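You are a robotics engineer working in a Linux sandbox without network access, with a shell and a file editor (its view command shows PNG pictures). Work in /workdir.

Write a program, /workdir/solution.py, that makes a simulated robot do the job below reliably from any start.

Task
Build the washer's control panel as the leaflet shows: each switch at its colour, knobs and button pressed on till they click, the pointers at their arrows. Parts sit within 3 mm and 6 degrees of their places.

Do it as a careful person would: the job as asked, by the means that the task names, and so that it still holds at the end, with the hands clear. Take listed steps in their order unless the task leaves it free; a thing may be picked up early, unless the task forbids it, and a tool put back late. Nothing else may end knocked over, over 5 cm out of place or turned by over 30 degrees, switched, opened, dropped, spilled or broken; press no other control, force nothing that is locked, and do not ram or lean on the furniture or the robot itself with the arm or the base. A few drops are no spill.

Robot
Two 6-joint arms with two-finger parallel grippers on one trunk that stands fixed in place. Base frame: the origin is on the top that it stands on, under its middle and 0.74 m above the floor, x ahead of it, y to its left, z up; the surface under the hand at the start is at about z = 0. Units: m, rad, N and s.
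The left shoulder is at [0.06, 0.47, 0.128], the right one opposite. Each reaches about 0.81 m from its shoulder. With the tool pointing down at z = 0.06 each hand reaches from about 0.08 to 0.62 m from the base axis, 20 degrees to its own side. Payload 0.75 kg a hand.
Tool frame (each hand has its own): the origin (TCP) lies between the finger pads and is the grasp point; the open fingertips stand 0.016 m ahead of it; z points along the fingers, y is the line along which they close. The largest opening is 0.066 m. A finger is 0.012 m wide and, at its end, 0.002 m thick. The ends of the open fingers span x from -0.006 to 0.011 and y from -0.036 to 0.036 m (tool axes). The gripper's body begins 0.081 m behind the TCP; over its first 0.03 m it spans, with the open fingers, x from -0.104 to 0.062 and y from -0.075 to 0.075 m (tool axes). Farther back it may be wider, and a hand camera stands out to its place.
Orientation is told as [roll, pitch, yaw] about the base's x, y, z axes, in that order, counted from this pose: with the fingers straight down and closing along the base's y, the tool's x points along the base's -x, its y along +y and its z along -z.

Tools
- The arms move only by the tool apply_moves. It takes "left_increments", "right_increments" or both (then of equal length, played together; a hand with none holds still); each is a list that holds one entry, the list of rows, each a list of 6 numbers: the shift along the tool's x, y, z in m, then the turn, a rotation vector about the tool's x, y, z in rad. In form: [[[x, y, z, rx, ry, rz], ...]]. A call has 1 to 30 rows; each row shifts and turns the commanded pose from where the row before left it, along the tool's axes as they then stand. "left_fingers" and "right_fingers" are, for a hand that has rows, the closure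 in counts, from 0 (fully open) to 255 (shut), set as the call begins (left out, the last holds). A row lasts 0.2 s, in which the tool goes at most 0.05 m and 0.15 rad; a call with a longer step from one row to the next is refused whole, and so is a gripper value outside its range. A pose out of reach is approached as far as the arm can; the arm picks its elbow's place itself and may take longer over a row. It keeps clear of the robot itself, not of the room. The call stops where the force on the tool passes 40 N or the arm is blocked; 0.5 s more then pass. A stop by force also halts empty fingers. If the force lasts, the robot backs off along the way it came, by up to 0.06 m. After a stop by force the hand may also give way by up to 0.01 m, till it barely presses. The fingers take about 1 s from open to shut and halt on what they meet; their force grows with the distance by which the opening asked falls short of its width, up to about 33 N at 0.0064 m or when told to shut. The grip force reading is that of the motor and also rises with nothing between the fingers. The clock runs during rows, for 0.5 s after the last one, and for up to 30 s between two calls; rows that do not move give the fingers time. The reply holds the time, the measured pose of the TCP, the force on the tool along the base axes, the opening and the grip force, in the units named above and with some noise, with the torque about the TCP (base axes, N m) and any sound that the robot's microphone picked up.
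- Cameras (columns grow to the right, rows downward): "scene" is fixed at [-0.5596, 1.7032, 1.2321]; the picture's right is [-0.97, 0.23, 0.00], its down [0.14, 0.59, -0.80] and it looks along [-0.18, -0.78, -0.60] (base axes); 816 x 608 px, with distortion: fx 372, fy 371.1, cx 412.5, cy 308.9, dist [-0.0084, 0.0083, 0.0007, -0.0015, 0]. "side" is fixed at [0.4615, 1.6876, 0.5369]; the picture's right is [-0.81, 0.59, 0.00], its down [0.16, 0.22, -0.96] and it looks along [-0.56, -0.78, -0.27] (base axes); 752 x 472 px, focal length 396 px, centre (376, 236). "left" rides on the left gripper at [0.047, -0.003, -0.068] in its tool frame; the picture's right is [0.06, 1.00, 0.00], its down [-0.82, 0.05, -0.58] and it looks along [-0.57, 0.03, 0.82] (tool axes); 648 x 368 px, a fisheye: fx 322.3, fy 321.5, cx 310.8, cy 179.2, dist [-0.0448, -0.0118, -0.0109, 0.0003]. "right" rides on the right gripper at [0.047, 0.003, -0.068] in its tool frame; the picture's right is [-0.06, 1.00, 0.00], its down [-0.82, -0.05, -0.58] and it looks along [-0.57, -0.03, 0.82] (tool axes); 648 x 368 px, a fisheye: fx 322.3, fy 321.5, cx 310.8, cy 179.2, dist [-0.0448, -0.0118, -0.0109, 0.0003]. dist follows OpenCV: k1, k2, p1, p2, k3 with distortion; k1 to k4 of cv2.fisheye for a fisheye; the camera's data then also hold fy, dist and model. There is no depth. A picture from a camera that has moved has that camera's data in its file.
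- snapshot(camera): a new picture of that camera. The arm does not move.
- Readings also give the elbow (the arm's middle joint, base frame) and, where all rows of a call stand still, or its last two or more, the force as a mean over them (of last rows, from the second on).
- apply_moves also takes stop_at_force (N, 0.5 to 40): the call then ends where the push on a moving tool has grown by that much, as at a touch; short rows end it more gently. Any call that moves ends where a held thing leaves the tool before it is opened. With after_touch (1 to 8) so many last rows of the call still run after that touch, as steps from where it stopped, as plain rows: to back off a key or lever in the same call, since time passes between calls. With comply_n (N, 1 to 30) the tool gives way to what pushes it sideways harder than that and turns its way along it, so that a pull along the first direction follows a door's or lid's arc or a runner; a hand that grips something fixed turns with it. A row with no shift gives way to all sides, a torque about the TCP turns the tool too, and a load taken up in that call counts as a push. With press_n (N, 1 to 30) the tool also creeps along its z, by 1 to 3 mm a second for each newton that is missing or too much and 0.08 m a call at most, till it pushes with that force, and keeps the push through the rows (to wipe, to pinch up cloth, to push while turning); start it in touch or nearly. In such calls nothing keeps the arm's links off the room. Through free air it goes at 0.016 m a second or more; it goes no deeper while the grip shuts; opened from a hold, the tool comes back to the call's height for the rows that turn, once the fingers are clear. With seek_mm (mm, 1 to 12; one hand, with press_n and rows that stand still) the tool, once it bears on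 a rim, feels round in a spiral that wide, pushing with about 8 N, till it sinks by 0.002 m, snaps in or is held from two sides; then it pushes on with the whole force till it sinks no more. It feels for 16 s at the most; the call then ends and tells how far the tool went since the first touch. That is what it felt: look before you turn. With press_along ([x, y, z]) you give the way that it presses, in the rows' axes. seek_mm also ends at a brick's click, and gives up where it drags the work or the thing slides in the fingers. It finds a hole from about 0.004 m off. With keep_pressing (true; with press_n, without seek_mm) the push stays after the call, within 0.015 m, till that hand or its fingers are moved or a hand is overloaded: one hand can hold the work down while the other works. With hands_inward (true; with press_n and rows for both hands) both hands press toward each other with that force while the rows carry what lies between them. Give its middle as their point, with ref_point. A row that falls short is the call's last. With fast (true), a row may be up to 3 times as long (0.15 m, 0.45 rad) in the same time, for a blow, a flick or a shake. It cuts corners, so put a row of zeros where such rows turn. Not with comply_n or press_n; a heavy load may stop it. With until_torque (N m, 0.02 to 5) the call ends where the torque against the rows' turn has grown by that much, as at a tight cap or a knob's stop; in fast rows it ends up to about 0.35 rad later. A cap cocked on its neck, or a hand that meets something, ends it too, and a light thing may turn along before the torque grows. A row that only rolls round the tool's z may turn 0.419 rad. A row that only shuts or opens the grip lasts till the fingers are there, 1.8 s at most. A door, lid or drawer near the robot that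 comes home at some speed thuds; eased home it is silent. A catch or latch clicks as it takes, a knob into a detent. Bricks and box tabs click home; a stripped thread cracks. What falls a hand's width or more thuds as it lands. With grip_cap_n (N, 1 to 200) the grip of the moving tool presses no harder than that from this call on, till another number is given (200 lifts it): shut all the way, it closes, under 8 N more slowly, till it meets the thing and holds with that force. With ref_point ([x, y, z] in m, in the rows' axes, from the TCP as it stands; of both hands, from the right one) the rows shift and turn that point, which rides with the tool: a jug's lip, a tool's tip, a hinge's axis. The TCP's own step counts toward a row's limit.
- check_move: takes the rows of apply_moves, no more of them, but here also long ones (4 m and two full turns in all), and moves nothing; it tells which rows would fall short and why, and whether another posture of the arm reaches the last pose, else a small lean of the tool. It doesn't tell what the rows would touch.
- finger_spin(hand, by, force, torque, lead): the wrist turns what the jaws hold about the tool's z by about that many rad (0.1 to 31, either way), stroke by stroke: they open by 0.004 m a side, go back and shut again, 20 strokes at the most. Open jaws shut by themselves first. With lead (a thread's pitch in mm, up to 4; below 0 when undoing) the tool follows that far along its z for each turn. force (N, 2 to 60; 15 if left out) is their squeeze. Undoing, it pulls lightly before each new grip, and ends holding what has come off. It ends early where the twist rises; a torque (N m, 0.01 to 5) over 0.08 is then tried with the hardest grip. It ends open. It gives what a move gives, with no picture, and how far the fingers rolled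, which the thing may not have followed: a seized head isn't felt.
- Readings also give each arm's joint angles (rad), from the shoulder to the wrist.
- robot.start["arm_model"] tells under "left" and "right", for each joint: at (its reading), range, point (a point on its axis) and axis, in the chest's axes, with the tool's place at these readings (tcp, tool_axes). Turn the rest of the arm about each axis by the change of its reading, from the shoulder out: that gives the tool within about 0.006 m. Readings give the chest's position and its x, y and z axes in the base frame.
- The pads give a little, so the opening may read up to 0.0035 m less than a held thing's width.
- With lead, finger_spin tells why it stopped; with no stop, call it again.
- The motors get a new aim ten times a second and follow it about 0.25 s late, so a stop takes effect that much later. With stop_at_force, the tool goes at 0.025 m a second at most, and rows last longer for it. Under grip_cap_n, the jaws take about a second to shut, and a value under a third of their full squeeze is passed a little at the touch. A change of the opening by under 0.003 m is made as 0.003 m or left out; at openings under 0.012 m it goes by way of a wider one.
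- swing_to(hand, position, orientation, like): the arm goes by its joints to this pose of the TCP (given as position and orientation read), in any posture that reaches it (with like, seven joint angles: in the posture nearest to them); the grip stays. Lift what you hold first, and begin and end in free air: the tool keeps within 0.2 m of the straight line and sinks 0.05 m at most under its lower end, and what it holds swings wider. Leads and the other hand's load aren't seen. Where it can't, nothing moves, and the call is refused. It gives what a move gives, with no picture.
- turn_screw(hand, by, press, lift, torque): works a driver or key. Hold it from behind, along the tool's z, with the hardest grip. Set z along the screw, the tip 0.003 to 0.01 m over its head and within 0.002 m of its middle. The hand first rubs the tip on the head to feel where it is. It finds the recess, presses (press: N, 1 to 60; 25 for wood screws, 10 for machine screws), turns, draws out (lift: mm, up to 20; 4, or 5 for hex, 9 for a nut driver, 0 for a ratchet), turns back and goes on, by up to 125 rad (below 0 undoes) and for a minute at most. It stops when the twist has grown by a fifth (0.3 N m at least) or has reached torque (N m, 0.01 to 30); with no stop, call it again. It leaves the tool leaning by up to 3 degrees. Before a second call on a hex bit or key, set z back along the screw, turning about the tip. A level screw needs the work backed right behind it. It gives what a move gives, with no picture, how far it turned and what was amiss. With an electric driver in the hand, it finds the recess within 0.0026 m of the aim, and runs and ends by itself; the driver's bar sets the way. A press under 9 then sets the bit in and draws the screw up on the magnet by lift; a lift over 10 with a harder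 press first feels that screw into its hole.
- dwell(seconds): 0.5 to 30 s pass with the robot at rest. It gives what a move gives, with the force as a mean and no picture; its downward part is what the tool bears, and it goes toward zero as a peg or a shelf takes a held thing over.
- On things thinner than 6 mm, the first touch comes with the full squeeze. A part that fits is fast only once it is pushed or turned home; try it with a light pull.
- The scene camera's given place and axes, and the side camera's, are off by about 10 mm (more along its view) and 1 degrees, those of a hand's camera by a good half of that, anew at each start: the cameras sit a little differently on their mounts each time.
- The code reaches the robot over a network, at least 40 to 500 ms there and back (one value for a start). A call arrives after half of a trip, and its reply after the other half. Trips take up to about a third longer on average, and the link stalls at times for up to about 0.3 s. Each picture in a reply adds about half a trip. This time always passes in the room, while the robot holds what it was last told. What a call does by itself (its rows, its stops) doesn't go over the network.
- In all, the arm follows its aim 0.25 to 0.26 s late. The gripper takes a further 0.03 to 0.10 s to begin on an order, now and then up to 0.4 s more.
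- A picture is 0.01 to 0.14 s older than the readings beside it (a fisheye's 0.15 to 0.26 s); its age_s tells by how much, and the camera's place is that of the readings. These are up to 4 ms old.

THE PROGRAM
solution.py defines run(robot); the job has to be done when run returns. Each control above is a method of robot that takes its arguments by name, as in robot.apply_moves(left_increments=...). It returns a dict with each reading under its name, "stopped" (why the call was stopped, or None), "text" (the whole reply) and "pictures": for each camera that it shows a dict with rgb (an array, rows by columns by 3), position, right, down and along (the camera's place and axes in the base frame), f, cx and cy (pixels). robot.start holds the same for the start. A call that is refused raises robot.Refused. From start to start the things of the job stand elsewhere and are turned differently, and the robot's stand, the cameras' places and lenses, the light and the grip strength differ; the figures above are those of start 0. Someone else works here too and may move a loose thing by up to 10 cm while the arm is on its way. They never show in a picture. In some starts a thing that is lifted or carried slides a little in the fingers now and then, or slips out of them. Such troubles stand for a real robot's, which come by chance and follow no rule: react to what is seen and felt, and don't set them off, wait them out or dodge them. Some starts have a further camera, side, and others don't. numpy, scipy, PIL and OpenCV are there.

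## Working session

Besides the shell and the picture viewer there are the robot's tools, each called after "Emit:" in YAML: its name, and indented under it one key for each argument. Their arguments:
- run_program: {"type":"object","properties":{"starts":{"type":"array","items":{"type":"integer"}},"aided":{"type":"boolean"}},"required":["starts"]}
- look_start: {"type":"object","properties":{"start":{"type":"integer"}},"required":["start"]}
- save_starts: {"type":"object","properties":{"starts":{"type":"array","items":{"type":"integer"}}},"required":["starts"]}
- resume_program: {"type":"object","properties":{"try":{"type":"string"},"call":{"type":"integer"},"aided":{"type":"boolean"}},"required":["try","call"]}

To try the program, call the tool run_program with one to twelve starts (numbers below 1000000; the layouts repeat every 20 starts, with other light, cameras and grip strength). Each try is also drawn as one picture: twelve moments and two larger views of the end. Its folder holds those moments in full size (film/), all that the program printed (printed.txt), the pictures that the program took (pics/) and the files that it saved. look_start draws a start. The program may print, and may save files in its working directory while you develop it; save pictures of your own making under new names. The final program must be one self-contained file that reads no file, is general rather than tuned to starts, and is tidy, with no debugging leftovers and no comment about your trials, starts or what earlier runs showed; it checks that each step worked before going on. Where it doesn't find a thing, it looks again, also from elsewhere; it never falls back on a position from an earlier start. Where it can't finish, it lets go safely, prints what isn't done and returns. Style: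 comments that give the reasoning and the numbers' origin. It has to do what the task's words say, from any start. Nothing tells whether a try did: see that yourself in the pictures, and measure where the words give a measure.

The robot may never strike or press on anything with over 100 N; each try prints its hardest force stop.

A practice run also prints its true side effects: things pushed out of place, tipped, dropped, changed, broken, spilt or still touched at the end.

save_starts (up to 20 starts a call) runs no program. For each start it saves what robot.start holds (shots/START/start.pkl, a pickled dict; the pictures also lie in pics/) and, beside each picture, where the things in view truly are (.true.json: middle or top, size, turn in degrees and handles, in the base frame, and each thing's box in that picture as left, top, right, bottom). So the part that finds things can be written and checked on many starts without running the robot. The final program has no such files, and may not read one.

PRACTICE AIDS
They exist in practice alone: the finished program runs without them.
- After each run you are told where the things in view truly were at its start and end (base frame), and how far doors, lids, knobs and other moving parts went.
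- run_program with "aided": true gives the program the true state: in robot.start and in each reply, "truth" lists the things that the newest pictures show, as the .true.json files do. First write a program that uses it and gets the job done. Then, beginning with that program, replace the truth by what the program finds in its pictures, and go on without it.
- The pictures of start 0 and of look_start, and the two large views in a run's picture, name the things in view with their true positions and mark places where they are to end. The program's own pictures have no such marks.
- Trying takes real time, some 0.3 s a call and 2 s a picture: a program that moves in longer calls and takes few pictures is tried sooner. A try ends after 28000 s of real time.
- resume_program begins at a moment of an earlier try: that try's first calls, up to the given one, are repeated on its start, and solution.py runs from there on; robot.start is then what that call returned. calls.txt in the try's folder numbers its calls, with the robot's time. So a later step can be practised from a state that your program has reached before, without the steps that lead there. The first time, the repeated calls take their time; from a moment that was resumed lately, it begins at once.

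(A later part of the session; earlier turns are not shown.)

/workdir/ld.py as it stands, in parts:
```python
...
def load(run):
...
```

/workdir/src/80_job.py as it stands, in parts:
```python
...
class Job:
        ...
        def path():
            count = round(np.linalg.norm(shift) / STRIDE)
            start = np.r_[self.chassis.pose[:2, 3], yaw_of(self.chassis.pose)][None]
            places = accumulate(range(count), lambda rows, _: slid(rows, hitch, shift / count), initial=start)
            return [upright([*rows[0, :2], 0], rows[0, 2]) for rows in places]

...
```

```bash
cd /workdir && sed -n 268,360p src/80_job.py && cat b9.py && cat rv.py | head -80
```

```text
    def rank_grasps(self, hand, part, grasps, poses, room=ROOM):
        """Those grasps that serve at all these poses of a part, the best first: least stretch and lean, most room."""
        obstacles = np.concatenate([self.fixtures, self.rims]) if part is self.chassis else self.obstacles(part)
        nearby = [obstacles[np.linalg.norm(obstacles - pose[:3, 3], axis=1) < 0.5] for pose in poses]
        floors = np.array([carry(pose, part.shape.points)[:, 2].min() for pose in poses])
        ranked = []
        for grasp in grasps:
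            tools = np.array(poses) @ grasp
            # The hand's body clears the bench up to this lean; sideways, the fingers would tip the part.
            if tools[:, 2, 2].max() > -np.cos(47 * DEG) or np.abs(tools[:, 2, 1]).max() > np.sin(20 * DEG):
                continue
            if not (all(hand.reaches(tool, WORK_STRETCH + 0.02) for tool in tools)
                    and all(hand.reaches(aloft(tool), MOST_STRETCH + 0.008) for tool in tools[[0, -1]])):
                continue
            # The fingers mustn't catch anything else as they shut.
            shapes = [hand_shape(round(part.width(grasp) + play, 3)) for play in (PLAY, PLAY / 2, 0)]
            gap = min(clearance(shape, tool, points) for shape in shapes for tool, points in zip(tools, nearby))
            height = ((shapes[0].corners @ tools[:, 2, :3].T).min(axis=0) + tools[:, 2, 3] - floors).min()
            rolls = np.array([hand.joints_for(tool)[5] for tool in tools])
            if gap < room or height < ROOM or part is self.chassis and np.abs(np.diff(rolls)).max() > 2:
                continue
            # Leaning the camera down gives a flatter, poorer view than leaning it up.
            tilts = np.arcsin(tools[:, 2, 0]) / TILTS.max()
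            cost = (np.mean(tilts ** 2 * np.where(tilts > 0, 1, 1.7))
                    + (max(hand.stretch(tools).max() - EASY_STRETCH, 0) / 0.03) ** 2
                    + (max(7 * MM - gap, 0) / (3 * MM)) ** 2 + 0.1 * np.ptp(rolls) + 0.05 * np.abs(rolls).max())
            # What went wrong with one grasp may go well with another.
            cost += 2 * sum(np.linalg.norm(twist_between(grasp, other)[3:]) < 12 * DEG for other in part.tried_grasps)
            ranked.append((cost, grasp))
            DETAIL[grasp.tobytes()] = (cost, tilts[[0, -1]] * 25, gap * 1e3, rolls[[0, -1]], hand.stretch(tools[[0, -1]]) * 1e3)  # dev
        return [grasp for _, grasp in sorted(ranked, key=lambda pair: pair[0])]

    def stopovers(self, hand, part):
        """Free places near a hand for a part, as nearly upright as can be; let go, it falls the rest of the way."""
        obstacles = self.obstacles(part)
        spots = [np.array([x, y * hand.sign, FLOOR])
                 for x in np.arange(0.24, 0.41, 0.04) for y in np.arange(0.1, 0.43, 0.04)]
        spots.sort(key=lambda spot: -np.linalg.norm((obstacles - spot)[:, :2], axis=1).min())
        # A part rights itself from up to about 40 degrees. One that is upside down is first laid on its side.
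        now = tilt_of(part.pose)
        tilts = np.unique(np.minimum(np.array([0, 15, 35, 100]) * DEG, now))
        hinges = [unit(np.cross(part.pose[:3, 2], Z))] if now < 160 * DEG else rot(np.outer(circle(8), Z)) @ X
        for tilt, spot, hinge, yaw in product(tilts, spots[:4], hinges, circle(8)):
            pose = part.lying(spot, rot(Z * yaw) @ rot(hinge * (now - tilt)) @ part.pose[:3, :3])
            if clearance(part.shape, pose, obstacles) > 0.015:
                yield pose

    def plan_move(self, hand, part):
        """A grasp for a loose part, and the stopover that it needs if it can't go straight to its seat (else None)."""
        # If there is no other way, the fingers may brush something.
        for room in (ROOM, -2 * MM):
            for grasp in self.rank_grasps(hand, part, part.grasps, [part.pose, self.chassis.pose @ part.seat], room):
                note("grasp", part.name, "cost/tilt/gap/rolls/stretch", *DETAIL[grasp.tobytes()])  # dev
                return grasp, None
            grasps = self.rank_grasps(hand, part, [*part.grasps, *part.spare_grasps], [part.pose], room)
            for place in self.stopovers(hand, part):
                for grasp in self.rank_grasps(hand, part, grasps, [part.pose, place], room):
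                    note("grasp FOR STOPOVER", part.name, *DETAIL[grasp.tobytes()], place[:3, 3] * 1e3, tilt_of(part.pose) / DEG, tilt_of(place) / DEG)  # dev
                    return grasp, place
        raise Trouble(f"the {hand.side} hand can't get at the {part.name}")

    def take_hold(self, hand, part, grasp):
        """Goes down from above a part and shuts the fingers on it."""
        target = part.pose @ grasp
        hand.open_to(part.width(grasp) + PLAY)
        hand.move(raised(target, 0.025), 0.015)
        for height in (15 * MM, 7 * MM, 2.5 * MM, 0):
            pose = raised(target, height)
            hand.ease(pose, carry(pose, PAD), free=height > 5 * MM)
            if hand.tool[2, 3] > pose[2, 3] + 4 * MM:
                raise Trouble("the fingers came down on something")
        note("  at grasp", tw(twist_between(target, hand.tool)))  # dev
        hand.open_to(0)
        hand.load, part.grip = part, inverse(grasp)
        note("  closed", hand.width * 1e3, tw(twist_between(target, hand.tool)))  # dev
        self.check_hold(hand, part)

    def check_hold(self, hand, part):
        # The pads give by up to 3.5 mm. Any wider, and something else is caught between the fingers as well.
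        if not -3.5 * MM < hand.width - part.width(inverse(part.grip)) < 0.5 * MM:
            raise Trouble(f"the {part.name} isn't in the fingers")

    def let_go(self, hand):
        """Opens a little, without a jerk from the strained joints, and lifts the hand clear."""
        hand.relax()
        hand.open_to(min(hand.width + PLAY - 2 * MM, OPENING))
        hand.load = None
        hand.move(raised(hand.tool, 0.02), 6 * MM, free=False)
        hand.move(aloft(hand.tool), 0.02)
        hand.open_to(OPENING)

    def unload(self, hand):
        """Empties a hand after a mishap. A loose part that it still holds is set down first."""
"""re-runs locate() on given views: run call part-name [pose from truth]"""
from rv import *
def job_for(v,L,i,name):
    """a Job with everything where the truth (shifted into the view's own frame by the chassis) has it"""
    J=Job.__new__(Job); J.chassis,J.fascia=Chassis(),Fascia(); J.switches=[Switch(c) for c in SLOTS]; J.caps=[Cap(k,c) for c,k in ON_SHAFTS.items()]
    J.parts=[J.chassis,*J.switches,J.fascia,*J.caps]; J.fixtures,J.rims=fixtures(),np.zeros((0,3)); return J
def chassis_at(run,i):
    last=None
    for ln in open(f'/workdir/runs/{run}/notes.txt'):
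        m=re.match(r'\[(\d+) \d+\] (panel|sighted) (\w+) .*?\[(.*?)\] (-?\d+)',ln)
        if m and int(m[1])<=i: p=np.array(m[4].split(),float)*MM; last=upright([p[0],p[1],0],int(m[5])*DEG)
    return last
if __name__=='__main__':
  for run,views,idx,fit_upto in [('009_start140',(206,213,217),2+1,3),('009_start140',(626,628,644),9,9),('009_start142',(208,210,224),3,3),('009_start146',(534,536,542,548),8,8),('009_start154',(504,506,508),9,9)]:
    L=getlog(run)
    for i in views:
        v=mkview(L,i); J=job_for(v,L,i,0)
        for p in J.parts[:fit_upto]: p.fitted=True
        J.set_chassis(chassis_at(run,i)); p=J.parts[idx]; p.pose=raised(J.chassis.pose@p.seat,0.02)
        t0=time.time(); f=J.locate(v,p,BENCH,0.2)
        print(run,i,p.name,f and 'w%.2f'%f.worth,f and tw(twist_between(J.chassis.pose@p.seat,f.place)),'%.0fs'%(time.time()-t0))
from lib import *
import types,re
def note(*a): pass
def tpose(t):
    if 'fascia' in t['name']: return frame(t['centre'], rot(Z * t['yaw'] * DEG) @ rot(-X * t['tilt'] * DEG)) @ frame([0, 0, -0.0105])
    return upright([t['centre'][0], t['centre'][1], t['foot_top_z'][0]], t['yaw'] * DEG) @ frame([0, -0.0052 if 'switch' in t['name'] else 0, 0])
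def getlog(run): return pickle.load(open(f'/workdir/runs/{run}/log.pkl','rb'))
def mkview(L,i):
    l=L[i]; v=l['view']; p=dict(l['r']['pictures'][v['side']]); p['rgb']=cv2.imdecode(np.frombuffer(p['png'],np.uint8),1)
    tool=v['base_cam']@v['cam_tool']
    h=types.SimpleNamespace(balance=v['balance'],joints=v['joints'],cam_tool=v['cam_tool'],width=v['width'],side=v['side'],tool=tool,pose_at=lambda j:tool)
    w=View(p,h); w.truth=l['r'].get('truth') or []; w.i=i; w.tool=tool; return w
def tagged(run):
    """(index, kind, rest of the line) for notes that came from a view"""
    for ln in open(f'/workdir/runs/{run}/notes.txt'):
        m=re.match(r'\[(\d+) \d+\] (held|CONFIRM|hover|panel|searched|sight|CHECK|sits|seen) (.*)',ln)
        if m: yield int(m[1]),m[2],m[3]
def tr(v,name,near=None):
    T=[t for t in v.truth if name in t['name'] and 'tray' not in t['name']]
    if not T: return None
    return T[0] if near is None else min(T,key=lambda t:np.linalg.norm(np.array(t['centre'])-near))
R7=['007_start%d'%s for s in (101,104,107,108,113,115)]
```

```bash
cd /workdir && ls runs | tail -20; d=$(ls -d runs/015_start215*); echo $d; grep -n "fascia\|tray" $d/notes.txt | head -30; cat $d/printed.txt
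```

```text
013_start210
013_start211
014_start222
014_start226
014_start227
014_start231
014_start232
014_start238
015_start212
015_start213
015_start214
015_start215
015_start216
015_start217
015_start218
015_start219
015_start220
015_start221
015_start223
015_start225
runs/015_start215
36:[50 105] tray [(array([385. , 387.5]), np.float64(0.0))]
37:[50 105] tray [(array([ 377.5, -222.5]), np.float64(0.0))]
38:[50 105] surveyed fascia w0.82 n270 [ 414 -341   12] 179 err [ 6.2 10.8  0.7  0.2  0.4 -0.8] tilt22
196:[294 573] TROUBLE fascia the right hand can't get at the fascia
197:[302 589] searched fascia w0.80 n325 [ 413 -338   14] 179 err [ 6.9  7.1  1.3 -0.1  0.2 -0.7] tilt22
201:[305 602] TROUBLE fascia the right hand can't get at the fascia
202:[313 616] searched fascia w0.80 n327 [ 413 -339   14] 179 err [ 6.8  7.3  1.9 -0.   0.3 -0.7] tilt22
206:[316 628] TROUBLE fascia the right hand can't get at the fascia
207:[324 642] searched fascia w0.80 n323 [ 413 -338   14] 179 err [ 6.5  7.1  1.5  0.   0.3 -0.6] tilt22
211:[327 657] TROUBLE fascia the right hand can't get at the fascia
212:[335 672] searched fascia w0.81 n325 [ 413 -339   14] 179 err [ 6.7  7.5  1.5  0.2  0.3 -0.6] tilt22
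216:[338 684] TROUBLE fascia the right hand can't get at the fascia
217:[346 700] searched fascia w0.82 n336 [ 413 -339   14] 179 err [ 6.7  7.4  1.5 -0.1  0.3 -0.6] tilt22
221:[349 716] TROUBLE fascia the right hand can't get at the fascia
222:[357 730] searched fascia w0.79 n319 [ 413 -338   14] 179 err [ 6.7  7.3  1.4  0.   0.3 -0.7] tilt22
226:[360 742] TROUBLE fascia the right hand can't get at the fascia
227:[368 757] searched fascia w0.79 n321 [ 414 -338   14] 179 err [ 6.5  7.2  1.6 -0.   0.3 -0.6] tilt22
231:[371 770] TROUBLE fascia the right hand can't get at the fascia
232:[379 786] searched fascia w0.79 n329 [ 413 -338   14] 179 err [ 6.6  7.3  1.7 -0.1  0.3 -0.7] tilt22
236:[382 802] TROUBLE fascia the right hand can't get at the fascia
237:[390 818] searched fascia w0.80 n322 [ 414 -338   14] 179 err [ 6.4  7.3  1.4  0.1  0.3 -0.7] tilt22
Fitting the fascia: the right hand can't get at the fascia
Fitting the fascia: the right hand can't get at the fascia
Fitting the fascia: the right hand can't get at the fascia
Fitting the fascia: the right hand can't get at the fascia
Fitting the fascia: the right hand can't get at the fascia
Fitting the fascia: the right hand can't get at the fascia
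Fitting the fascia: the right hand can't get at the fascia
Fitting the fascia: the right hand can't get at the fascia
Fitting the fascia: the right hand can't get at the fascia
Stopped: the fascia couldn't be fitted
Not fitted: fascia, small knob, small knob, large knob, small knob, button
```

```bash
cd /workdir && python3 - <<'E'
import json,glob,os
for s in sorted(glob.glob('shots/*'),key=lambda p:int(os.path.basename(p))):
    T={}
    for f in glob.glob(s+'/pics/*.true.json'):
        d=json.load(open(f))
        for t in (d if isinstance(d,list) else d.get('things',[])):
            if 'fascia' in t['name']: T=t
    print(s,{k:T.get(k) for k in ('centre','yaw','tilt','foot_top_z')})
E
grep -h "grasp fascia\|surveyed fascia" runs/0{09,10,11,12,14,15}_*/notes.txt | grep "surveyed" | awk '{print $NF}' | sort | uniq -c
cat sim.py | head -60
```

```text
shots/0 {'centre': [0.39, -0.3, 0.025], 'yaw': 165.0, 'tilt': 0, 'foot_top_z': [0.014, 0.035]}
shots/1 {'centre': [0.448, -0.365, 0.024], 'yaw': -149.0, 'tilt': 1, 'foot_top_z': [0.012, 0.037]}
shots/2 {'centre': [0.332, -0.381, 0.025], 'yaw': 0.0, 'tilt': 0, 'foot_top_z': [0.014, 0.035]}
shots/3 {'centre': [0.274, -0.334, 0.024], 'yaw': -174.0, 'tilt': 14, 'foot_top_z': [0.0, 0.049]}
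shots/4 {'centre': [0.332, -0.281, 0.025], 'yaw': 0.0, 'tilt': 0, 'foot_top_z': [0.014, 0.035]}
shots/5 {'centre': [0.426, -0.32, 0.024], 'yaw': 0.0, 'tilt': 2, 'foot_top_z': [0.009, 0.038]}
shots/6 {'centre': [0.395, -0.46, 0.025], 'yaw': -3.0, 'tilt': 0, 'foot_top_z': [0.014, 0.035]}
shots/7 {'centre': [0.328, -0.41, 0.021], 'yaw': 22.0, 'tilt': 7, 'foot_top_z': [0.0, 0.042]}
shots/8 {'centre': [0.376, -0.331, 0.025], 'yaw': -13.0, 'tilt': 0, 'foot_top_z': [0.014, 0.035]}
shots/9 {'centre': [0.389, -0.313, 0.025], 'yaw': 17.0, 'tilt': 0, 'foot_top_z': [0.014, 0.035]}
shots/10 {'centre': [0.319, -0.312, 0.025], 'yaw': 14.0, 'tilt': 0, 'foot_top_z': [0.014, 0.035]}
shots/11 {'centre': [0.317, -0.278, 0.025], 'yaw': 4.0, 'tilt': 0, 'foot_top_z': [0.014, 0.035]}
shots/12 {'centre': [0.323, -0.279, 0.025], 'yaw': -1.0, 'tilt': 0, 'foot_top_z': [0.014, 0.035]}
shots/13 {'centre': [0.382, -0.281, 0.025], 'yaw': 0.0, 'tilt': 0, 'foot_top_z': [0.014, 0.035]}
shots/14 {'centre': [0.278, -0.335, 0.024], 'yaw': 162.0, 'tilt': 9, 'foot_top_z': [0.0, 0.048]}
shots/15 {'centre': [0.42, -0.335, 0.025], 'yaw': -180.0, 'tilt': 22, 'foot_top_z': [0.0, 0.05]}
shots/16 {'centre': [0.409, -0.429, 0.025], 'yaw': -154.0, 'tilt': 0, 'foot_top_z': [0.014, 0.035]}
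shots/17 {'centre': [0.34, -0.32, 0.025], 'yaw': 36.0, 'tilt': 0, 'foot_top_z': [0.014, 0.035]}
shots/18 {'centre': [0.286, -0.347, 0.025], 'yaw': 167.0, 'tilt': 0, 'foot_top_z': [0.014, 0.035]}
shots/19 {'centre': [0.399, -0.309, 0.025], 'yaw': 158.0, 'tilt': 0, 'foot_top_z': [0.014, 0.035]}
     24 tilt0
      2 tilt1
      2 tilt14
      3 tilt2
      1 tilt22
      1 tilt7
      3 tilt9
"""A rough stand-in: soft joints, parts that follow the fingers, and crude rendered pictures. Catches slips of the pen."""
import pickle,sys,json,glob,os
exec(open('/workdir/solution.py').read())
sys.path.insert(0,'/workdir'); import lay
COL=dict(blue=(30,60,150),red=(160,30,30),black=(25,25,25),yellow=(190,160,30),green=(40,120,50))
def faces(lo,hi):
    b=np.array([lo,hi],float)*MM; F=[]
    for a in range(3):
        for i in(0,1):
            q=np.zeros((4,3)); q[:,a]=b[i,a]; q[:,(a+1)%3]=b[[0,1,1,0],(a+1)%3]; q[:,(a+2)%3]=b[[0,0,1,1],(a+2)%3]; F.append((q,np.eye(3)[a]*(2*i-1)))
    return F
def cyl(c,r,z0,z1,r1=None):
    A=np.arange(25)*15*DEG; ring=lambda r,z:np.c_[c[0]+r*np.cos(A),c[1]+r*np.sin(A),np.full(25,z)]*MM
    a,b=ring(r,z0),ring(r1 or r,z1)
    return [(np.array([a[i],a[i+1],b[i+1],b[i]]),unit([np.cos(A[i]+.13),np.sin(A[i]+.13),1. if r1 else 0])) for i in range(24)]+[(b[:24],Z)]
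def flat(P,z): return [(np.c_[np.array(P,float),np.full(len(P),z)]*MM,Z)]
def mesh(n):
    if 'tray' in n: return [(faces((-124,-154,0),(124,154,4)),(150,143,116))]
    if 'switch' in n:
        c=n.split()[0]; h=switch_half_width(c)
        return [(faces((-6.2,11.9,2.5),(6.2,22.3,3.3)),(190,160,50)),(faces((-h,-11.9,0),(h,11.9,23.2)),COL[c]),(cyl((0,0),4.45,23.2,29.4),(120,110,70)),(cyl((0,0),2.9,29.4,43),(170,170,170))]
    if 'chassis' in n:
        M=[(faces((-138,-45.8,0),(138,45.8,7)),(95,98,104))]
        for c,x in SLOTS.items():
            h=switch_half_width(c)+.4; M.append((flat([(x-h,-39.9),(x+h,-39.9),(x+h,-22),(x-h,-22)],7),COL[c]))
            h+=3.4; M+=[(flat([(x-h,-15.7),(x+h,-15.7),(x+h,15.7),(x-h,15.7)],15),(150,150,155)),(flat([(x-h+2.5,-13),(x+h-2.5,-13),(x+h-2.5,13),(x-h+2.5,13)],15),(80,82,88))]
        for s in(-1,1): M+=[(faces((s*132.5-5.2,-39.7,7),(s*132.5+5.2,39.7,34)),(110,114,125)),(cyl((s*132,0),3,34,42),(60,60,60))]
        return M
    if 'fascia' in n:
        M=[(faces((-139.8,-42.2,0),(139.8,41.8,3)),(150,155,170))]
        for c,x in SLOTS.items():
            M.append((cyl((x,0),5.6,3,3)[-1:],(30,30,30)))
            if c!='green': M.append((flat([(x,20.55),(x+3.05,27.85),(x-3.05,27.85)],3),(30,120,125)))
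        return M+[(cyl((s*132,0),3.75,3,3)[-1:],(30,30,30)) for s in(-1,1)]+[(faces((-139.8,36.2,3),(139.8,41.8,20.4)),(150,155,170))]
    r,h,bv=CAPS[[k for k in CAPS if k in n][0]]; col=(30,120,125) if 'button' in n else (125,130,142)
    return [(cyl((0,0),r,0,h-bv)[:-1]+cyl((0,0),r,h-bv,h,r-bv),col)]+([] if 'button' in n else [(flat([(-1.5,1),(1.5,1),(1.5,r-1),(-1.5,r-1)],h+.3),(30,120,125))])
class Fake:
    class Refused(Exception): pass
    def __init__(s,st):
        s.start=pickle.load(open(f'/workdir/shots/{st}/start.pkl','rb')); s.start['truth']=lay.layout(st); s.t=0
        s.things=[dict(name=t['name'],T=tpose(t),mesh=mesh(t['name']),on=None) for t in s.start['truth'] if any(k in t['name'] for k in('tray','switch','knob','button','chassis','fascia'))]
        s.r={k:v for k,v in s.start.items() if k!='truth'}; s.arms={h:Hand(s,h) for h in('left','right')}; s.held={}; s.pics=0
        for a in s.arms.values(): a.cmd=a.chain.forward(a.aim)
    def apply_moves(s,**kw):
        out={}
        for h,a in s.arms.items():
            rows=kw.get(h+'_increments',[[]])[0]; assert len(rows)<=30; s.t+=.2*len(rows)+.4
            if rows:
                a.width=OPENING*(1-kw[h+'_fingers']/255)
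                if h in s.held and a.width>s.held[h][2]:
                    t=s.held.pop(h)[0]
                    if 'chassis' not in t['name']: t['on']=inverse(s.chassis()['T'])@t['T']
                if h not in s.held and a.width<.001:
                    for t in s.things:
                        n=t['name']; p=carry(inverse(t['T'])@a.tool,PAD)
                        w=.0104 if 'chassis' in n and abs(abs(p[0])-.1325)<.006 else .0058 if 'fascia' in n and abs(p[1]-.039)<.006 and p[2]<.02 and abs(p[0])<.1 else None
                        if np.hypot(*p[:2])<.005 and p[2]<.024 and 'tray' not in n and 'chassis' not in n and 'fascia' not in n: w=.0234 if 'switch' in n else 2*MM*CAPS[[k for k in CAPS if k in n][0]][0]
                        if w: s.held[h]=(t,inverse(a.tool)@t['T'],w); t['on']=None
                if h in s.held: a.width=s.held[h][2]-.0005
            for r in rows:
```

View /workdir/runs/015_start215/film.png

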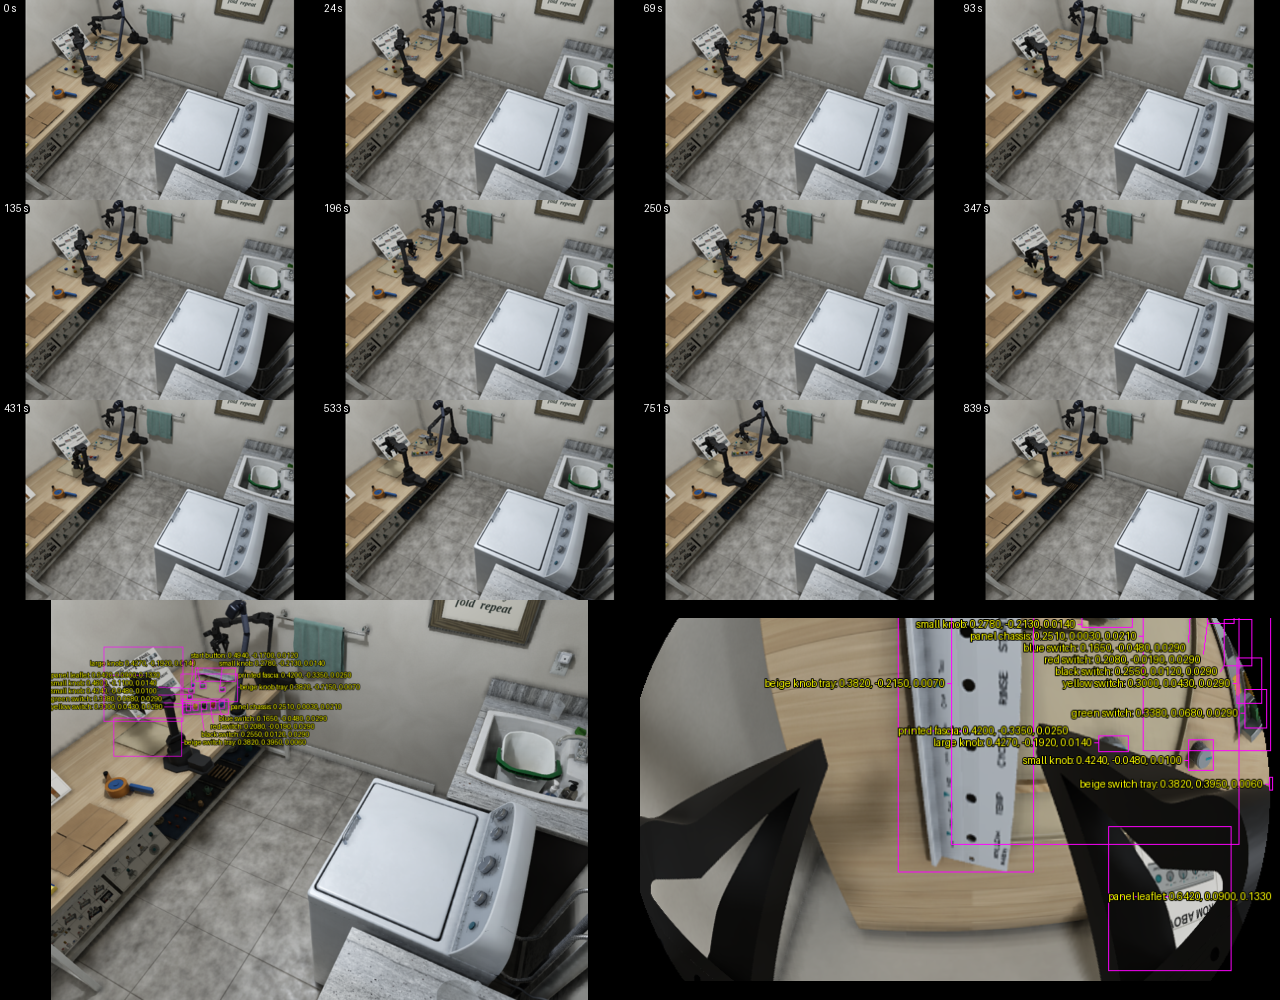

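```bash
cd /workdir && cat lay.py && cat src/70_plan.py && cat src/60_hand.py
```

```text
import json,glob,cv2,numpy as np
def layout(s):
    th={}
    for f in glob.glob(f'/workdir/shots/{s}/pics/*.true.json'):
        for t in json.load(open(f))['things']: th[(t['name'],tuple(t['centre']))]=t
    return list(th.values())
S=330
def px(p): return (int((0.58-p[1])*S),int((0.62-p[0])*S))
def box(im,c,size,yaw,col,th=1):
    a=np.radians(yaw);R=np.array([[np.cos(a),-np.sin(a)],[np.sin(a),np.cos(a)]])
    cv2.polylines(im,[np.array([px(np.array(c[:2])+R@(np.array(k)*size[:2])/2) for k in((1,1),(1,-1),(-1,-1),(-1,1))])],True,col,th,cv2.LINE_AA)
def top(s):
    im=np.full((int(0.68*S),int(1.18*S),3),255,np.uint8)
    for sg in(-1,1): cv2.circle(im,px((0.06,sg*0.47)),int(0.56*S),(200,200,255),1)
    cv2.circle(im,px((0,0)),int(.05*S),(0,0,0),1)
    for t in layout(s):
        n=t['name']
        col={'b':(255,0,0),'r':(0,0,255),'y':(0,200,200),'g':(0,160,0),'s':(120,120,120),'l':(60,60,60),'p':(150,0,150)}[n[0]] if 'tray' not in n and 'black' not in n else (0,0,0)
        if 'tape' in n: continue
        box(im,t['centre'],np.array(t['size']),t['yaw'],col)
    cv2.putText(im,str(s),(3,14),0,0.5,(0,0,0),1); cv2.rectangle(im,(0,0),im.shape[1::-1],(0,0,0))
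    return im
if __name__=='__main__':
    ims=[top(s) for s in range(20)]
    cv2.imwrite('v/a.png',np.vstack([np.hstack(ims[i:i+4]) for i in range(0,20,4)]))
# ---------------------------------------------------------------------------
# Sliding the chassis into an arm's reach
#
# The chassis weighs more than the hands may carry, so a hand takes it by an end wall and slides
# it. Places of the chassis are rows of x, y and yaw.
# ---------------------------------------------------------------------------

# The wall is held beside the switch, with the pads this high (mm).
HITCH = np.array([132.5, 27, 26])
# Friction acts at the corners, about this far from the middle.
FRICTION_RADIUS = 0.13
STRIDE = 0.015
# The hand's body needs so much room from the mast's axis.
MAST_ROOM = 0.135
# From the pads to the wrist.
HAND_LENGTH = 0.21


def spin(vectors, yaws):
    cos, sin = np.cos(yaws), np.sin(yaws)
    x, y = vectors[..., 0], vectors[..., 1]
    return np.stack([cos * x - sin * y, sin * x + cos * y], axis=-1)


def shortfall(hand, places, point, lean, tilt):
    """By how much (m) the hand misses working at a point of the chassis, or has to spare if below zero.

    It leans toward its shoulder by the tilt: along a direction of the chassis, or along any if that is None.
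    """
    spot = places[:, :2] + spin(point, places[:, 2])
    away = spot - hand.chain.shoulder[:2]
    along = unit(away) if lean is None else spin(lean, places[:, 2])
    away = away - along * np.sign((along * away).sum(1, keepdims=True)) * HAND_LENGTH * np.sin(tilt)
    stretch = np.hypot(np.linalg.norm(away, axis=1), point[2] + HAND_LENGTH * np.cos(tilt) - hand.chain.shoulder[2])
    return np.maximum(stretch - WORK_STRETCH, MAST_ROOM - np.linalg.norm(spot, axis=1))


def shortfalls(hand, places, parts, tilt):
    """The same for each of some parts at their seats. Only a round part can be held from any side."""
    return np.array([shortfall(hand, places, carry(part.seat @ part.grasps[0], PAD),
                               None if isinstance(part, Cap) else X, tilt) for part in parts])


def slid(places, hitch, shift):
    """The places after the hitch has been pulled by a small shift; the chassis follows like a trailer."""
    arm = spin(hitch, places[:, 2])
    turn = (arm[:, 0] * shift[..., 1] - arm[:, 1] * shift[..., 0]) / (FRICTION_RADIUS ** 2 + (arm ** 2).sum(1))
    yaws = places[:, 2] + turn
    return np.c_[places[:, :2] + arm + shift - spin(hitch, yaws), yaws]


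def room(places, obstacles):
    """How far the chassis is from the nearest obstacle (rows of x and y), or from the bench's front and the leaflet."""
    local = np.abs(spin(obstacles - places[:, None, :2], -places[:, 2:])) - [0.14, 0.046]
    depth = np.abs(np.cos(places[:, 2])) * 0.14 + np.abs(np.sin(places[:, 2])) * 0.046
    return np.min([local.max(axis=2).min(axis=1), places[:, 0] - depth - 0.03, 0.49 - places[:, 0] - depth], axis=0)


def slides_from(places, hands, obstacles):
    """All free slides from some places. Yields them in batches: hand, hitch, origins, shifts and end places."""
    headings = spin(X * STRIDE, np.arange(24) * 15 * DEG)
    # A slide keeps 12 mm from everything, or at least gets no nearer than it began.
    needed = np.minimum(room(places, obstacles) - 1 * MM, 12 * MM)
    for hand, end, side in product(hands, (-1, 1), (-1, 1)):
        hitch = HITCH * [end, side, 1] * MM

        def held(rows):
            # Leaning in over the chassis, the fingers would hit a shaft; upright they may stand on either side.
            outward = side * (spin(Y, rows[:, 2]) * (hand.chain.shoulder[:2] - rows[:, :2])).sum(1) > 0
            return np.where(outward, *(shortfall(hand, rows, hitch, Y, tilt) for tilt in (TILTS.max(), 0))) < 0

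        origins = np.repeat(np.flatnonzero(held(places)), len(headings))
        shifts, ends = np.resize(headings, (len(origins), 2)), places[origins]
        for count in range(1, 15):
            ends = slid(ends, hitch, shifts)
            free = held(ends) & (room(ends, obstacles) > needed[origins])
            origins, shifts, ends = origins[free], shifts[free], ends[free]
            if not len(ends):
                break
            yield hand, hitch, origins, shifts * count, ends


def plan_slides(place, worker, parts, hands, obstacles):
    """The fewest slides (hand, hitch, shift) after which the worker reaches the seats of all these parts.

    It is a beam search. If it finds no way, it gives the one that came nearest.
    """
    places, plans, lengths = place[None], [[]], np.zeros(1)
    best, least = [], np.inf
    for _ in range(4):
        batches = list(slides_from(places, hands, obstacles))
        if not batches:
            break
        owners = np.concatenate([np.full(len(batch[2]), index) for index, batch in enumerate(batches)])
        origins, shifts, ends = (np.concatenate([batch[column] for batch in batches]) for column in (2, 3, 4))
        gone = lengths[origins] + np.linalg.norm(shifts, axis=1)
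        # The aim is 10 mm to spare; beyond that, the less the hand has to lean the better.
        miss = np.maximum(shortfalls(worker, ends, parts, TILTS.max()) + 0.01, 0).sum(axis=0)
        strain = np.maximum(shortfalls(worker, ends, parts, 9 * DEG) + 0.02, 0).max(axis=0)
        order = np.argsort(miss + 0.3 * strain + 0.02 * gone + 0.01 * (miss > 0))
        # One from each coarse cell keeps the beam varied.
        firsts = np.unique((ends[order] / [0.025, 0.025, 12 * DEG]).round(), axis=0, return_index=True)[1]
        kept = order[np.sort(firsts)[:60]]
        plans = [plans[origins[index]] + [(*batches[owners[index]][:2], shifts[index])] for index in kept]
        places, lengths = ends[kept], gone[kept]
        if miss[kept[0]] == 0:
            return plans[0]
        if miss[kept[0]] < least - 0.005:
            best, least = plans[0], miss[kept[0]]
    return best


# ---------------------------------------------------------------------------
# A hand with its camera
# ---------------------------------------------------------------------------

# At this height of the TCP, a held part passes 20 mm above the tallest thing on the bench.
ALOFT = 0.105
# Upper arm and forearm add up to 0.606 m. Toward that stretch the joints' friction shows as more
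# and more force (24 N at 0.54 m, 33 N at 0.575 m), till the robot stops for it.
EASY_STRETCH, WORK_STRETCH, MOST_STRETCH = 0.5, 0.555, 0.585


def moved_by(pose, other):
    """How far the chassis's ends lie apart on the bench between two of its poses."""
    return np.abs(carry(pose - other, [[-0.14, 0, 0], [0.14, 0, 0]]))[:, :2].max()


def viewpoint(target, heading, elevation, distance):
    """The tool pose from which the camera looks at a point: toward a heading and so steeply down."""
    # With the tool upright the camera looks 55 degrees down, toward the tool's -x.
    axes = rot(Z * heading) @ rot(Y * (elevation - 55 * DEG)) @ DOWN
    return frame(target - axes @ (distance * np.array([-0.57, 0, 0.82]) + [0.047, 0, -0.068]), axes)


def aloft(pose):
    return raised(pose, max(0, ALOFT - pose[2, 3]))


class Hand(Arm):
    def __init__(self, robot, side):
        super().__init__(robot, side)
        self.sign = 1 if side == "left" else -1
        picture = robot.start["pictures"][side]
        axes = rot(rotvec(np.transpose([picture["right"], picture["down"], picture["along"]])))
        self.cam_tool = self.mount = inverse(frame(picture["position"], axes)) @ self.tool
        self.balance = 1.0
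        self.parked = False
        # The part that the fingers were last shut on, till they let go.
        self.load = None

    def reaches(self, pose, stretch=MOST_STRETCH):
        """Whether the arm gets there with some travel left in each joint and the wrist well bent."""
        joints = self.chain.solve(pose) if self.stretch(pose) < stretch else None
        if joints is None:
            return False
        joints = wrap(joints - self.offsets)
        low, high = self.chain.limits.T
        # The robot keeps the hand's body about 0.19 m from the arm's own foot, and stops short of a pose nearer in.
        if np.linalg.norm(carry(self.chain.forward(joints), -0.09 * Z) - self.chain.points[0]) < 0.2:
            return False
        # Behind the right shoulder a towel rail stands out from the wall, as high as the elbow.
        elbow = carry(self.chain.links(joints)[1], self.chain.points[2])
        if elbow[0] < 0.1 and elbow[1] < -0.476:
            return False
        return bool(np.all((joints > low + 0.12) & (joints < high - 0.12)) and joints[4] > 0.3 and abs(joints[3]) < 1.4)

    def travel(self, pose, roomy=False):
        """Goes to a pose over the top of everything. Tells whether it got there."""
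        self.parked = False
        route = [aloft(self.tool), aloft(pose), pose]
        roll = self.joints_for(route[1])[5]
        # The hand's body sweeps 0.13 m, so near the mast or the leaflet it doesn't turn far.
        cramped = any(np.hypot(*each[:2, 3]) < 0.22 or each[0, 3] > 0.42 for each in route)
        if abs(roll - self.joints[5]) > 0.8 and (roomy or cramped):
            middle = self.joints_for(frame([0.3, 0.2 * self.sign, max(route[0][2, 3], route[1][2, 3])], DOWN))
            route[1:1] = [self.pose_at(np.r_[middle[:5], each]) for each in (self.joints[5], roll)]
        elif not self.reaches(frame((route[0] + route[1])[:3, 3] / 2, route[0][:3, :3]), np.inf):
            # The straight way comes too near the shoulder, so it goes round.
            route.insert(1, aloft(self.pose_at((self.joints_for(route[0]) + self.joints_for(route[1])) / 2)))
        last = self.tool
        for each in route:
            if np.abs(each - last).max() > 1e-9 and not self.move(each, 0.015 if last[2, 3] < ALOFT - 1e-6 else 0.035):
                return False
            last = each
        return True

    def go(self, pose, roomy=False):
        if not self.travel(pose, roomy):
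            raise Trouble(f"the {self.side} hand was stopped on its way")

    def park(self):
        """Goes to its own side, out of the other hand's way."""
        if not self.parked:
            self.parked = self.travel(frame([0.33, 0.36 * self.sign, 0.2], DOWN))

    def snapshot(self):
        return self.robot.snapshot(camera=self.side)["pictures"][self.side]

    def look(self):
        return View(self.snapshot(), self)

    def tune_camera(self):
        """Finds the colour cast from the bench's wood, and how the camera sits from the fingers' outline.

        Tells whether the outline was clear enough for that.
        """
        picture = self.snapshot()
        self.balance = 1.0
        view = View(picture, self)
        pixels = np.mgrid[5:view.rgb.shape[1]:6, 5:view.rgb.shape[0]:6].reshape(2, -1).T.astype(float)
        colours = view.sample(pixels[view.clear(0.3 * view.lens.rays(pixels))])
        colours = colours[colours.sum(1) > 0.6 * np.median(colours.sum(1))]
        warmth = (colours[:, 0] - colours[:, 2]) / (colours.sum(1) + 30)
        # Under white light the wood's red, green and blue stand as 1.12 to 1 to 0.81.
        self.balance = 140 * np.array([1.12, 1, 0.81]) / np.median(colours[warmth > np.percentile(warmth, 40)], axis=0)
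        image, fingers = Image(picture, self.balance), fingers_shape(self.width)
        best = best_of(Fit(image, fingers, nudged(self.mount, np.r_[x, y, 0, 0, 0, 0] * MM), self.mount,
                           weights(4.5, 0.5), (24, 16, 8, 4, 2, 2)) for x in (-5, 0, 5) for y in (-5, 0, 5))
        note("fingers", self.side, best.match, tw(twist_between(self.mount, best.pose)), self.balance * 100)  # dev
        if best.match > GOOD_MATCH:
            self.cam_tool = self.mount = best.pose
        return best.match > GOOD_MATCH


class Calibration:
    """Finds both arms' joint offsets from sightings of the chassis, which has to lie still and flat.

    A rest is one of the places where the chassis has lain.
    """

    def __init__(self, hands):
        self.hands = hands
        self.rests, self.sightings = [], []

    def count(self, hand):
        return sum(sighting[0] is hand for sighting in self.sightings)

    def add(self, fit, seat):
        """Takes in a sighting of the plate with that seat on the chassis, and gives the chassis's pose."""
        hand = fit.view.hand
        # Till a hand has three sightings, it places things up to 40 mm off.
        limit = 0.012 if self.count(hand) >= 3 else 0.06
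        if not self.rests or moved_by(fit.place, self.rests[-1]) > limit:
            self.moved(fit.place)
        # The readings' noise adds 0.25 mm and 0.08 degrees to what the picture leaves open.
        spread = np.linalg.inv(fit.information + weights(30, 10)) + np.linalg.inv(weights(0.25, 0.08))
        whiten = np.linalg.cholesky(np.linalg.inv(spread)).T
        self.sightings.append((hand, fit.view.joints, fit.pose, seat, whiten, len(self.rests) - 1))
        self.solve()
        return self.rests[-1]

    def moved(self, pose):
        self.rests.append(levelled(pose))

    def solve(self):
        guesses = list(self.rests)
        # The likely sizes of a hand's joint offsets and of its mount's error; then those of a rest's change.
        sizes = np.r_[np.array([1, 0.7, 0.7, 3, 3, 3]) * DEG, np.full(3, 0.5 * MM), np.full(3, 0.35 * DEG)]
        scale = np.r_[sizes, sizes, np.tile([0.05, 0.05, 0.3 * MM, 20 * DEG], len(guesses))]

        def misfit(unknowns):
            values = unknowns * scale
            for hand, own in zip(self.hands, values[:24].reshape(2, 12)):
                hand.offsets, hand.cam_tool = own[:6], nudged(hand.mount, own[6:])
            self.rests = [upright(guess[:3, 3] * [1, 1, 0] + change[:3], yaw_of(guess) + change[3])
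                          for guess, change in zip(guesses, values[24:].reshape(-1, 4))]
            errors = []
            for hand, joints, pose, seat, whiten, rest in self.sightings:
                cam_base = hand.cam_tool @ inverse(hand.pose_at(joints))
                error = whiten @ twist_between(pose, cam_base @ self.rests[rest] @ seat)
                # A wrong sighting must not pull hard.
                errors.append(error / (1 + error @ error / 30) ** 0.25)
            return np.concatenate([*errors, unknowns])

        known = [np.r_[hand.offsets, twist_between(hand.mount, hand.cam_tool)] for hand in self.hands]
        result = least_squares(misfit, np.r_[np.ravel(known), np.zeros(4 * len(guesses))] / scale, max_nfev=6)
        # This leaves the hands and the rests at the best values.
        misfit(result.x)
        note("calibrated", len(self.sightings), len(self.rests), "cost", result.cost, *[hand.offsets / DEG for hand in self.hands])  # dev
```

```bash
cd /workdir && cat src/50_arm.py && sed -n 60,120p sim.py && cat build.py ed.py
```

```text
# ---------------------------------------------------------------------------
# Arms
# ---------------------------------------------------------------------------

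# The readings list seven joints, of which the third is a dummy.
JOINTS = [0, 1, 3, 4, 5, 6]
# Each joint is a spring with friction: the command has to be ahead of it by so much (rad) to
# move it backward or forward. Measured on slow moves in free air, 0.45 m out from the shoulder.
LEADS = np.array([[-1.7, -27.6, -11.2, -1.9, -4.8, -2.2], [1.7, 5.8, 2.6, 1.9, 1.6, 2.2]]) * 1e-3
# The shoulder's leads change with its load, by so much for each metre farther out.
LEAD_SLOPES = np.array([[0, -54, 0, 0, 0, 0], [0, -35, 0, 0, 0, 0]]) * 1e-3
WRIST = np.array([0, 0, -0.2])
OPENING = 0.066


class Trouble(Exception):
    """A step didn't work; the text says what went wrong."""


class Chain:
    """An arm's kinematics, from robot.start["arm_model"]."""

    def __init__(self, model, chest):
        self.at = np.array(model["at"])[JOINTS]
        self.limits = np.array(model["range"])[JOINTS]
        self.points = carry(chest, model["point"])[JOINTS]
        self.axes = unit(np.array(model["axis"])[JOINTS] @ chest[:3, :3].T)
        self.tool = chest @ frame(model["tcp"], rot(rotvec(np.transpose(model["tool_axes"]))))
        self.shoulder = self.points[1]

    def links(self, joints):
        """How each link has moved from where the model has it."""
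        turns = rot(self.axes * (joints - self.at)[:, None])
        return list(accumulate((frame(point - turn @ point, turn) for point, turn in zip(self.points, turns)),
                               np.matmul))

    def forward(self, joints):
        return self.links(joints)[-1] @ self.tool

    def refine(self, pose, joints):
        """The joint angles near the given ones that put the tool at a pose, or None."""
        for _ in range(30):
            links = np.array(self.links(joints))
            tool = links[-1] @ self.tool
            error = np.r_[pose[:3, 3] - tool[:3, 3], rotvec(pose[:3, :3] @ tool[:3, :3].T)]
            if np.abs(error).max() < 1e-6:
                return joints
            axes = np.einsum("nij,nj->ni", links[:, :3, :3], self.axes)
            points = np.einsum("nij,nj->ni", links[:, :3, :3], self.points) + links[:, :3, 3]
            jacobian = np.hstack([np.cross(axes, tool[:3, 3] - points), axes]).T
            step = np.linalg.solve(jacobian.T @ jacobian + 1e-6 * np.eye(6), jacobian.T @ error)
            joints = joints + step / max(1, np.abs(step).max() / 0.5)
        return None

    def solve(self, pose):
        """The joint angles for a pose with the elbow up and the wrist bent down, or None."""
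        now, wanted = carry(self.tool, WRIST) - self.shoulder, carry(pose, WRIST) - self.shoulder
        swing = wrap(np.arctan2(wanted[1], wanted[0]) - np.arctan2(now[1], now[0]))
        joints = self.at + [swing * self.axes[0, 2], 0, 0, 0, 0, 0]
        joints[5] += yaw_of(pose @ inverse(self.forward(joints))) * np.sign(self.axes[5, 2])
        joints = self.refine(pose, joints)
        return None if joints is None else wrap(joints)


class Arm:
    """One arm: where its hand truly is, and moves that allow for its soft joints with friction.

    The true joint angles differ from the read ones by constant offsets. All poses that go in
    and out are true ones; joints and aim (the command) are angles as the robot reads them.
    """

    def __init__(self, robot, side):
        self.robot, self.side = robot, side
        start = robot.start
        chest = frame(start["chest position"], rot(rotvec(np.transpose(start["chest axes"]))))
        self.chain = Chain(start["arm_model"][side], chest)
        self.offsets = np.zeros(6)
        self.learned = np.zeros((2, 6))
        self.closure = 0
        self.heard = ""
        self.take(start)
        # The robot starts out aiming straight down, about 5 mm above where the hand has sunk to.
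        self.aim = self.chain.refine(frame(self.tool[:3, 3] + 5 * MM * Z, DOWN), self.joints)

    def take(self, reply):
        def reading(name):
            return np.array(reply[f"{self.side}_{name}"])

        read = frame(reading("position"), Rotation.from_euler("xyz", reading("orientation")).as_matrix() @ DOWN)
        # The pose is given more finely than the joint angles.
        coarse = reading("joint angles")[JOINTS]
        fine = self.chain.refine(read, coarse)
        self.joints = coarse if fine is None or np.abs(fine - coarse).max() > 0.01 else fine
        self.width = float(reading("gripper_width"))
        self.force = reading("mean force" if f"{self.side}_mean force" in reply else "wrist_force")
        self.heard += str(reply.get("heard") or "")

    @property
    def tool(self):
        return self.pose_at(self.joints)

    def pose_at(self, joints):
        return self.chain.forward(joints + self.offsets)

    def joints_for(self, pose):
        joints = self.chain.solve(pose)
        if joints is None:
            raise Trouble(f"a place is out of the {self.side} arm's reach")
        return wrap(joints - self.offsets)

    def stretch(self, poses):
        """How far the wrist is from the shoulder."""
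        return np.linalg.norm(poses[..., :3, :3] @ WRIST + poses[..., :3, 3] - self.chain.shoulder, axis=-1)

    def leads(self, joints):
        out = np.hypot(*(carry(self.chain.forward(joints), WRIST) - self.chain.shoulder)[:2])
        return LEADS + LEAD_SLOPES * (out - 0.45) + self.learned

    def send(self, aims, rest=2):
        """Moves the command through these joint angles. Tells whether the robot ran it to its end."""
        poses = [self.chain.forward(self.aim)]
        for aim in aims:
            step = twist_between(poses[-1], self.chain.forward(aim))
            # A row may go 0.05 m and turn 0.15 rad.
            count = int(max(np.linalg.norm(step[:3]) / 0.045, np.linalg.norm(step[3:]) / 0.14)) + 1
            poses += [self.chain.forward(between) for between in np.linspace(self.aim, aim, count + 1)[1:]]
            self.aim = aim
        rows = [twist_between(*pair).tolist() for pair in zip(poses, poses[1:])] + [[0.0] * 6] * rest
        for first in range(0, len(rows), 30):
            reply = self.robot.apply_moves(**{f"{self.side}_increments": [rows[first:first + 30]],
                                              f"{self.side}_fingers": self.closure})
            self.take(reply)
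            if reply["stopped"]:
                note("STOPPED", self.side, reply["stopped"])  # dev
                # After a stop the robot aims at where the hand is.
                self.aim = self.joints
                return False
        return True

    def line(self, goal, step):
        """Joint angles along a straight line to a goal, so far apart at most."""
        first, last = self.chain.forward(self.joints), self.chain.forward(goal)
        count = int(max(np.linalg.norm(last[:3, 3] - first[:3, 3]) / step,
                        np.abs(goal - self.joints)[3:].max() / 0.125)) + 1
        for share in np.arange(1, count) / count:
            # The hand turns as the joints would turn it, which keeps the wrist within its range.
            between = self.joints + share * (goal - self.joints)
            pose = frame(first[:3, 3] + share * (last[:3, 3] - first[:3, 3]), self.chain.forward(between)[:3, :3])
            joints = self.chain.refine(pose, between)
            yield between if joints is None else joints
        yield goal

    def move(self, pose, step=0.035, free=True):
        """Goes straight to a pose, by so much a row. In free air, the miss teaches it the leads."""
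        goal = self.joints_for(pose)
        aims, before = [], self.joints
        lead, way = np.clip(self.aim - self.joints, *self.leads(self.joints)), np.zeros(6)
        for joints in self.line(goal, step):
            # A joint that hardly has to move keeps its lead, and so stays put.
            moves = np.abs(joints - before) > 1.5e-4
            way = np.where(moves, np.sign(joints - before), way)
            back, forth = self.leads(joints)
            lead = np.where(way > 0, forth, np.where(way < 0, back, lead))
            if not aims:
                # All joints are wound up first, so that they set off together.
                aims.append(before + lead)
            aims.append(joints + lead)
            before = joints
        done = self.send(aims)
        if done and free:
            # Most of a miss comes from the load, and so holds for the other way in part, too.
            shares = np.where(np.array([way < 0, way > 0]), 0.6, 0.3) * (way != 0)
            miss = goal - self.joints
            learned = self.learned + shares * np.clip(miss, -6e-3, 6e-3)
            self.learned = np.clip(learned, -0.015, 0.015)
            # What friction and load can't account for means that the command isn't where it was thought to be.
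            self.aim = self.aim - (learned - self.learned).mean(axis=0) - (miss - np.clip(miss, -0.012, 0.012))
        note_move(self, pose, step, free)  # dev
        return done

    def ease(self, pose, point, free=True):
        """A small, slow move that puts a point which rides with the tool exactly where the pose has it.

        The big joints go by jerks of a millimetre. So they only see to the height, and the wrist
        makes up for the rest by leaning the hand about that point, by up to a degree.
        """
        wrist = carry(pose, WRIST)
        aside = (carry(self.tool, WRIST) - wrist) * [1, 1, 0]
        aside *= min(1, 3.5 * MM / (np.linalg.norm(aside) + 1e-9))
        lean = rot(np.cross(Z, aside) / (wrist - point)[2])
        return self.move(frame(point - lean @ point, lean) @ pose, 4 * MM, free)

    def bear(self, depth):
        """Lowers the command by so much, whether the hand follows or not."""
        return self.send([self.chain.refine(raised(self.chain.forward(self.aim), -depth), self.aim)])

    def relax(self):
        """Takes the strain out of the joints where they stand."""
        return self.send([self.joints + self.leads(self.joints).mean(axis=0)])

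    def open_to(self, width):
        """Sets the opening; the fingers take about a second for their whole way."""
        before, self.closure = self.closure, int(np.clip(round(255 * (1 - width / OPENING)), 0, 255))
        self.send([], rest=3 + abs(self.closure - before) // 50)


            for r in rows:
                assert np.linalg.norm(r[:3])<=0.05 and np.linalg.norm(r[3:])<=0.15,r
                a.cmd=nudged(a.cmd,np.array(r)); q=a.chain.refine(a.cmd,a.joints)
                if q is None or np.any(q<a.chain.limits[:,0]) or np.any(q>a.chain.limits[:,1]): note('OUT OF REACH',h,q); continue
                b,f=a.leads(a.joints)*1.1; a.joints=np.clip(a.joints,q-f,q-b)
                if h in s.held:
                    t,g,w=s.held[h]; T=a.tool@g; n=t['name']; c=s.chassis()['T']; p=(inverse(c)@T)[:3,3]
                    if 'chassis' in n: T=upright(T[:3,3]*[1,1,0],yaw_of(T))
                    else:
                        z=.007 if 'switch' in n else .034 if 'fascia' in n else .038
                        if abs(p[0])<.13 and abs(p[1])<.02 and p[2]<z:
                            if p[2]<z-.006 and z>.035: out['heard']='snap'
                            a.joints=a.chain.refine(raised(a.tool,z-p[2]),a.joints); T=a.tool@g
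                    t['T']=T
            T=a.tool
            s.r[h+'_position']=T[:3,3]; s.r[h+'_orientation']=Rotation.from_matrix(T[:3,:3]@DOWN).as_euler('xyz'); s.r[h+'_joint angles']=np.insert(a.joints,2,0); s.r[h+'_gripper_width']=a.width
        for t in s.things:
            if t['on'] is not None: t['T']=s.chassis()['T']@t['on']
        return {**s.r,'pictures':{},'stopped':None,'time_s':s.t,**out}
    def chassis(s): return [t for t in s.things if 'chassis' in t['name']][0]
    def snapshot(s,camera):
        a=s.arms[camera]; p=dict(s.start['pictures'][camera]); L=Lens(p); C=a.cam_tool@inverse(a.tool); im=np.zeros((368,648,3),np.uint8); im[:]=(157,140,113); s.pics+=1
        def poly(P,col):
            P=np.concatenate([np.linspace(u,v,2+int(np.linalg.norm(u-v)/.006))[:-1] for u,v in zip(P,np.roll(P,-1,0))])
            if P[:,2].max()>0.02: cv2.fillPoly(im,[(L.pixels(P)*16).round().astype(np.int32)],tuple(map(float,col)),cv2.LINE_AA,4)
        for t in sorted(s.things,key=lambda t:-1 if 'tray' in t['name'] else t['T'][2,3]):
            T=C@t['T']
            for F,col in t['mesh']:
                for q,n in F:
                    q=carry(T,q)
                    if (T[:3,:3]@n)@q[0]<0: poly(q,np.array(col)*(0.75+0.25*(t['T'][:3,:3]@n)@[.4,.25,1]))
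        for sd in(-1,1): poly(carry(a.cam_tool,np.array([(x-.7,sd*(a.width/MM/2+y),z) for x,y,z in((-1,-.26,16),(9.26,-.26,16),(9.26,2.25,16),(16.4,16.85,-19),(10,40,-45),(-25,40,-55),(-25,6.4,-55),(-18.3,4.63,-34))])*MM),(15,15,15))
        p['rgb']=im
        truth=[dict(name=t['name'],centre=(t['T']@frame([0,.0052 if 'switch' in t['name'] else 0,.0105 if 'fascia' in t['name'] else 0]))[:3,3].tolist(),yaw=yaw_of(t['T'])/DEG,tilt=0,foot_top_z=[t['T'][2,3],0]) for t in s.things]
        return dict(text='',pictures={camera:p},truth=truth,stopped=None)
os.makedirs('/tmp/sim'+sys.argv[1],exist_ok=True); os.chdir('/tmp/sim'+sys.argv[1])
f=Fake(int(sys.argv[1])); run(f); print(sys.argv[1],'time',f.t,'pictures',f.pics,'cpu',time.process_time())
"""build.py [final]: joins the sources into solution.py"""
import glob,sys
s=''.join(open(f).read().rstrip('\n')+'\n\n\n' for f in sorted(glob.glob('/workdir/src/*.py'))).rstrip('\n')+'\n'
if 'final' in sys.argv: s=''.join(l for l in s.splitlines(True) if not l.rstrip().endswith('# dev'))
else: s+=open('/workdir/exp/log.py').read()
open('/workdir/solution.py','w').write(s)
def sub(f,a,b,n=1):
    f='/workdir/src/'+[x for x in __import__('os').listdir('/workdir/src') if x.startswith(str(f))][0]
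    s=open(f).read(); assert s.count(a)>=1,(f,a); assert n==0 or s.count(a)==n,(f,a,s.count(a)); open(f,'w').write(s.replace(a,b))
```

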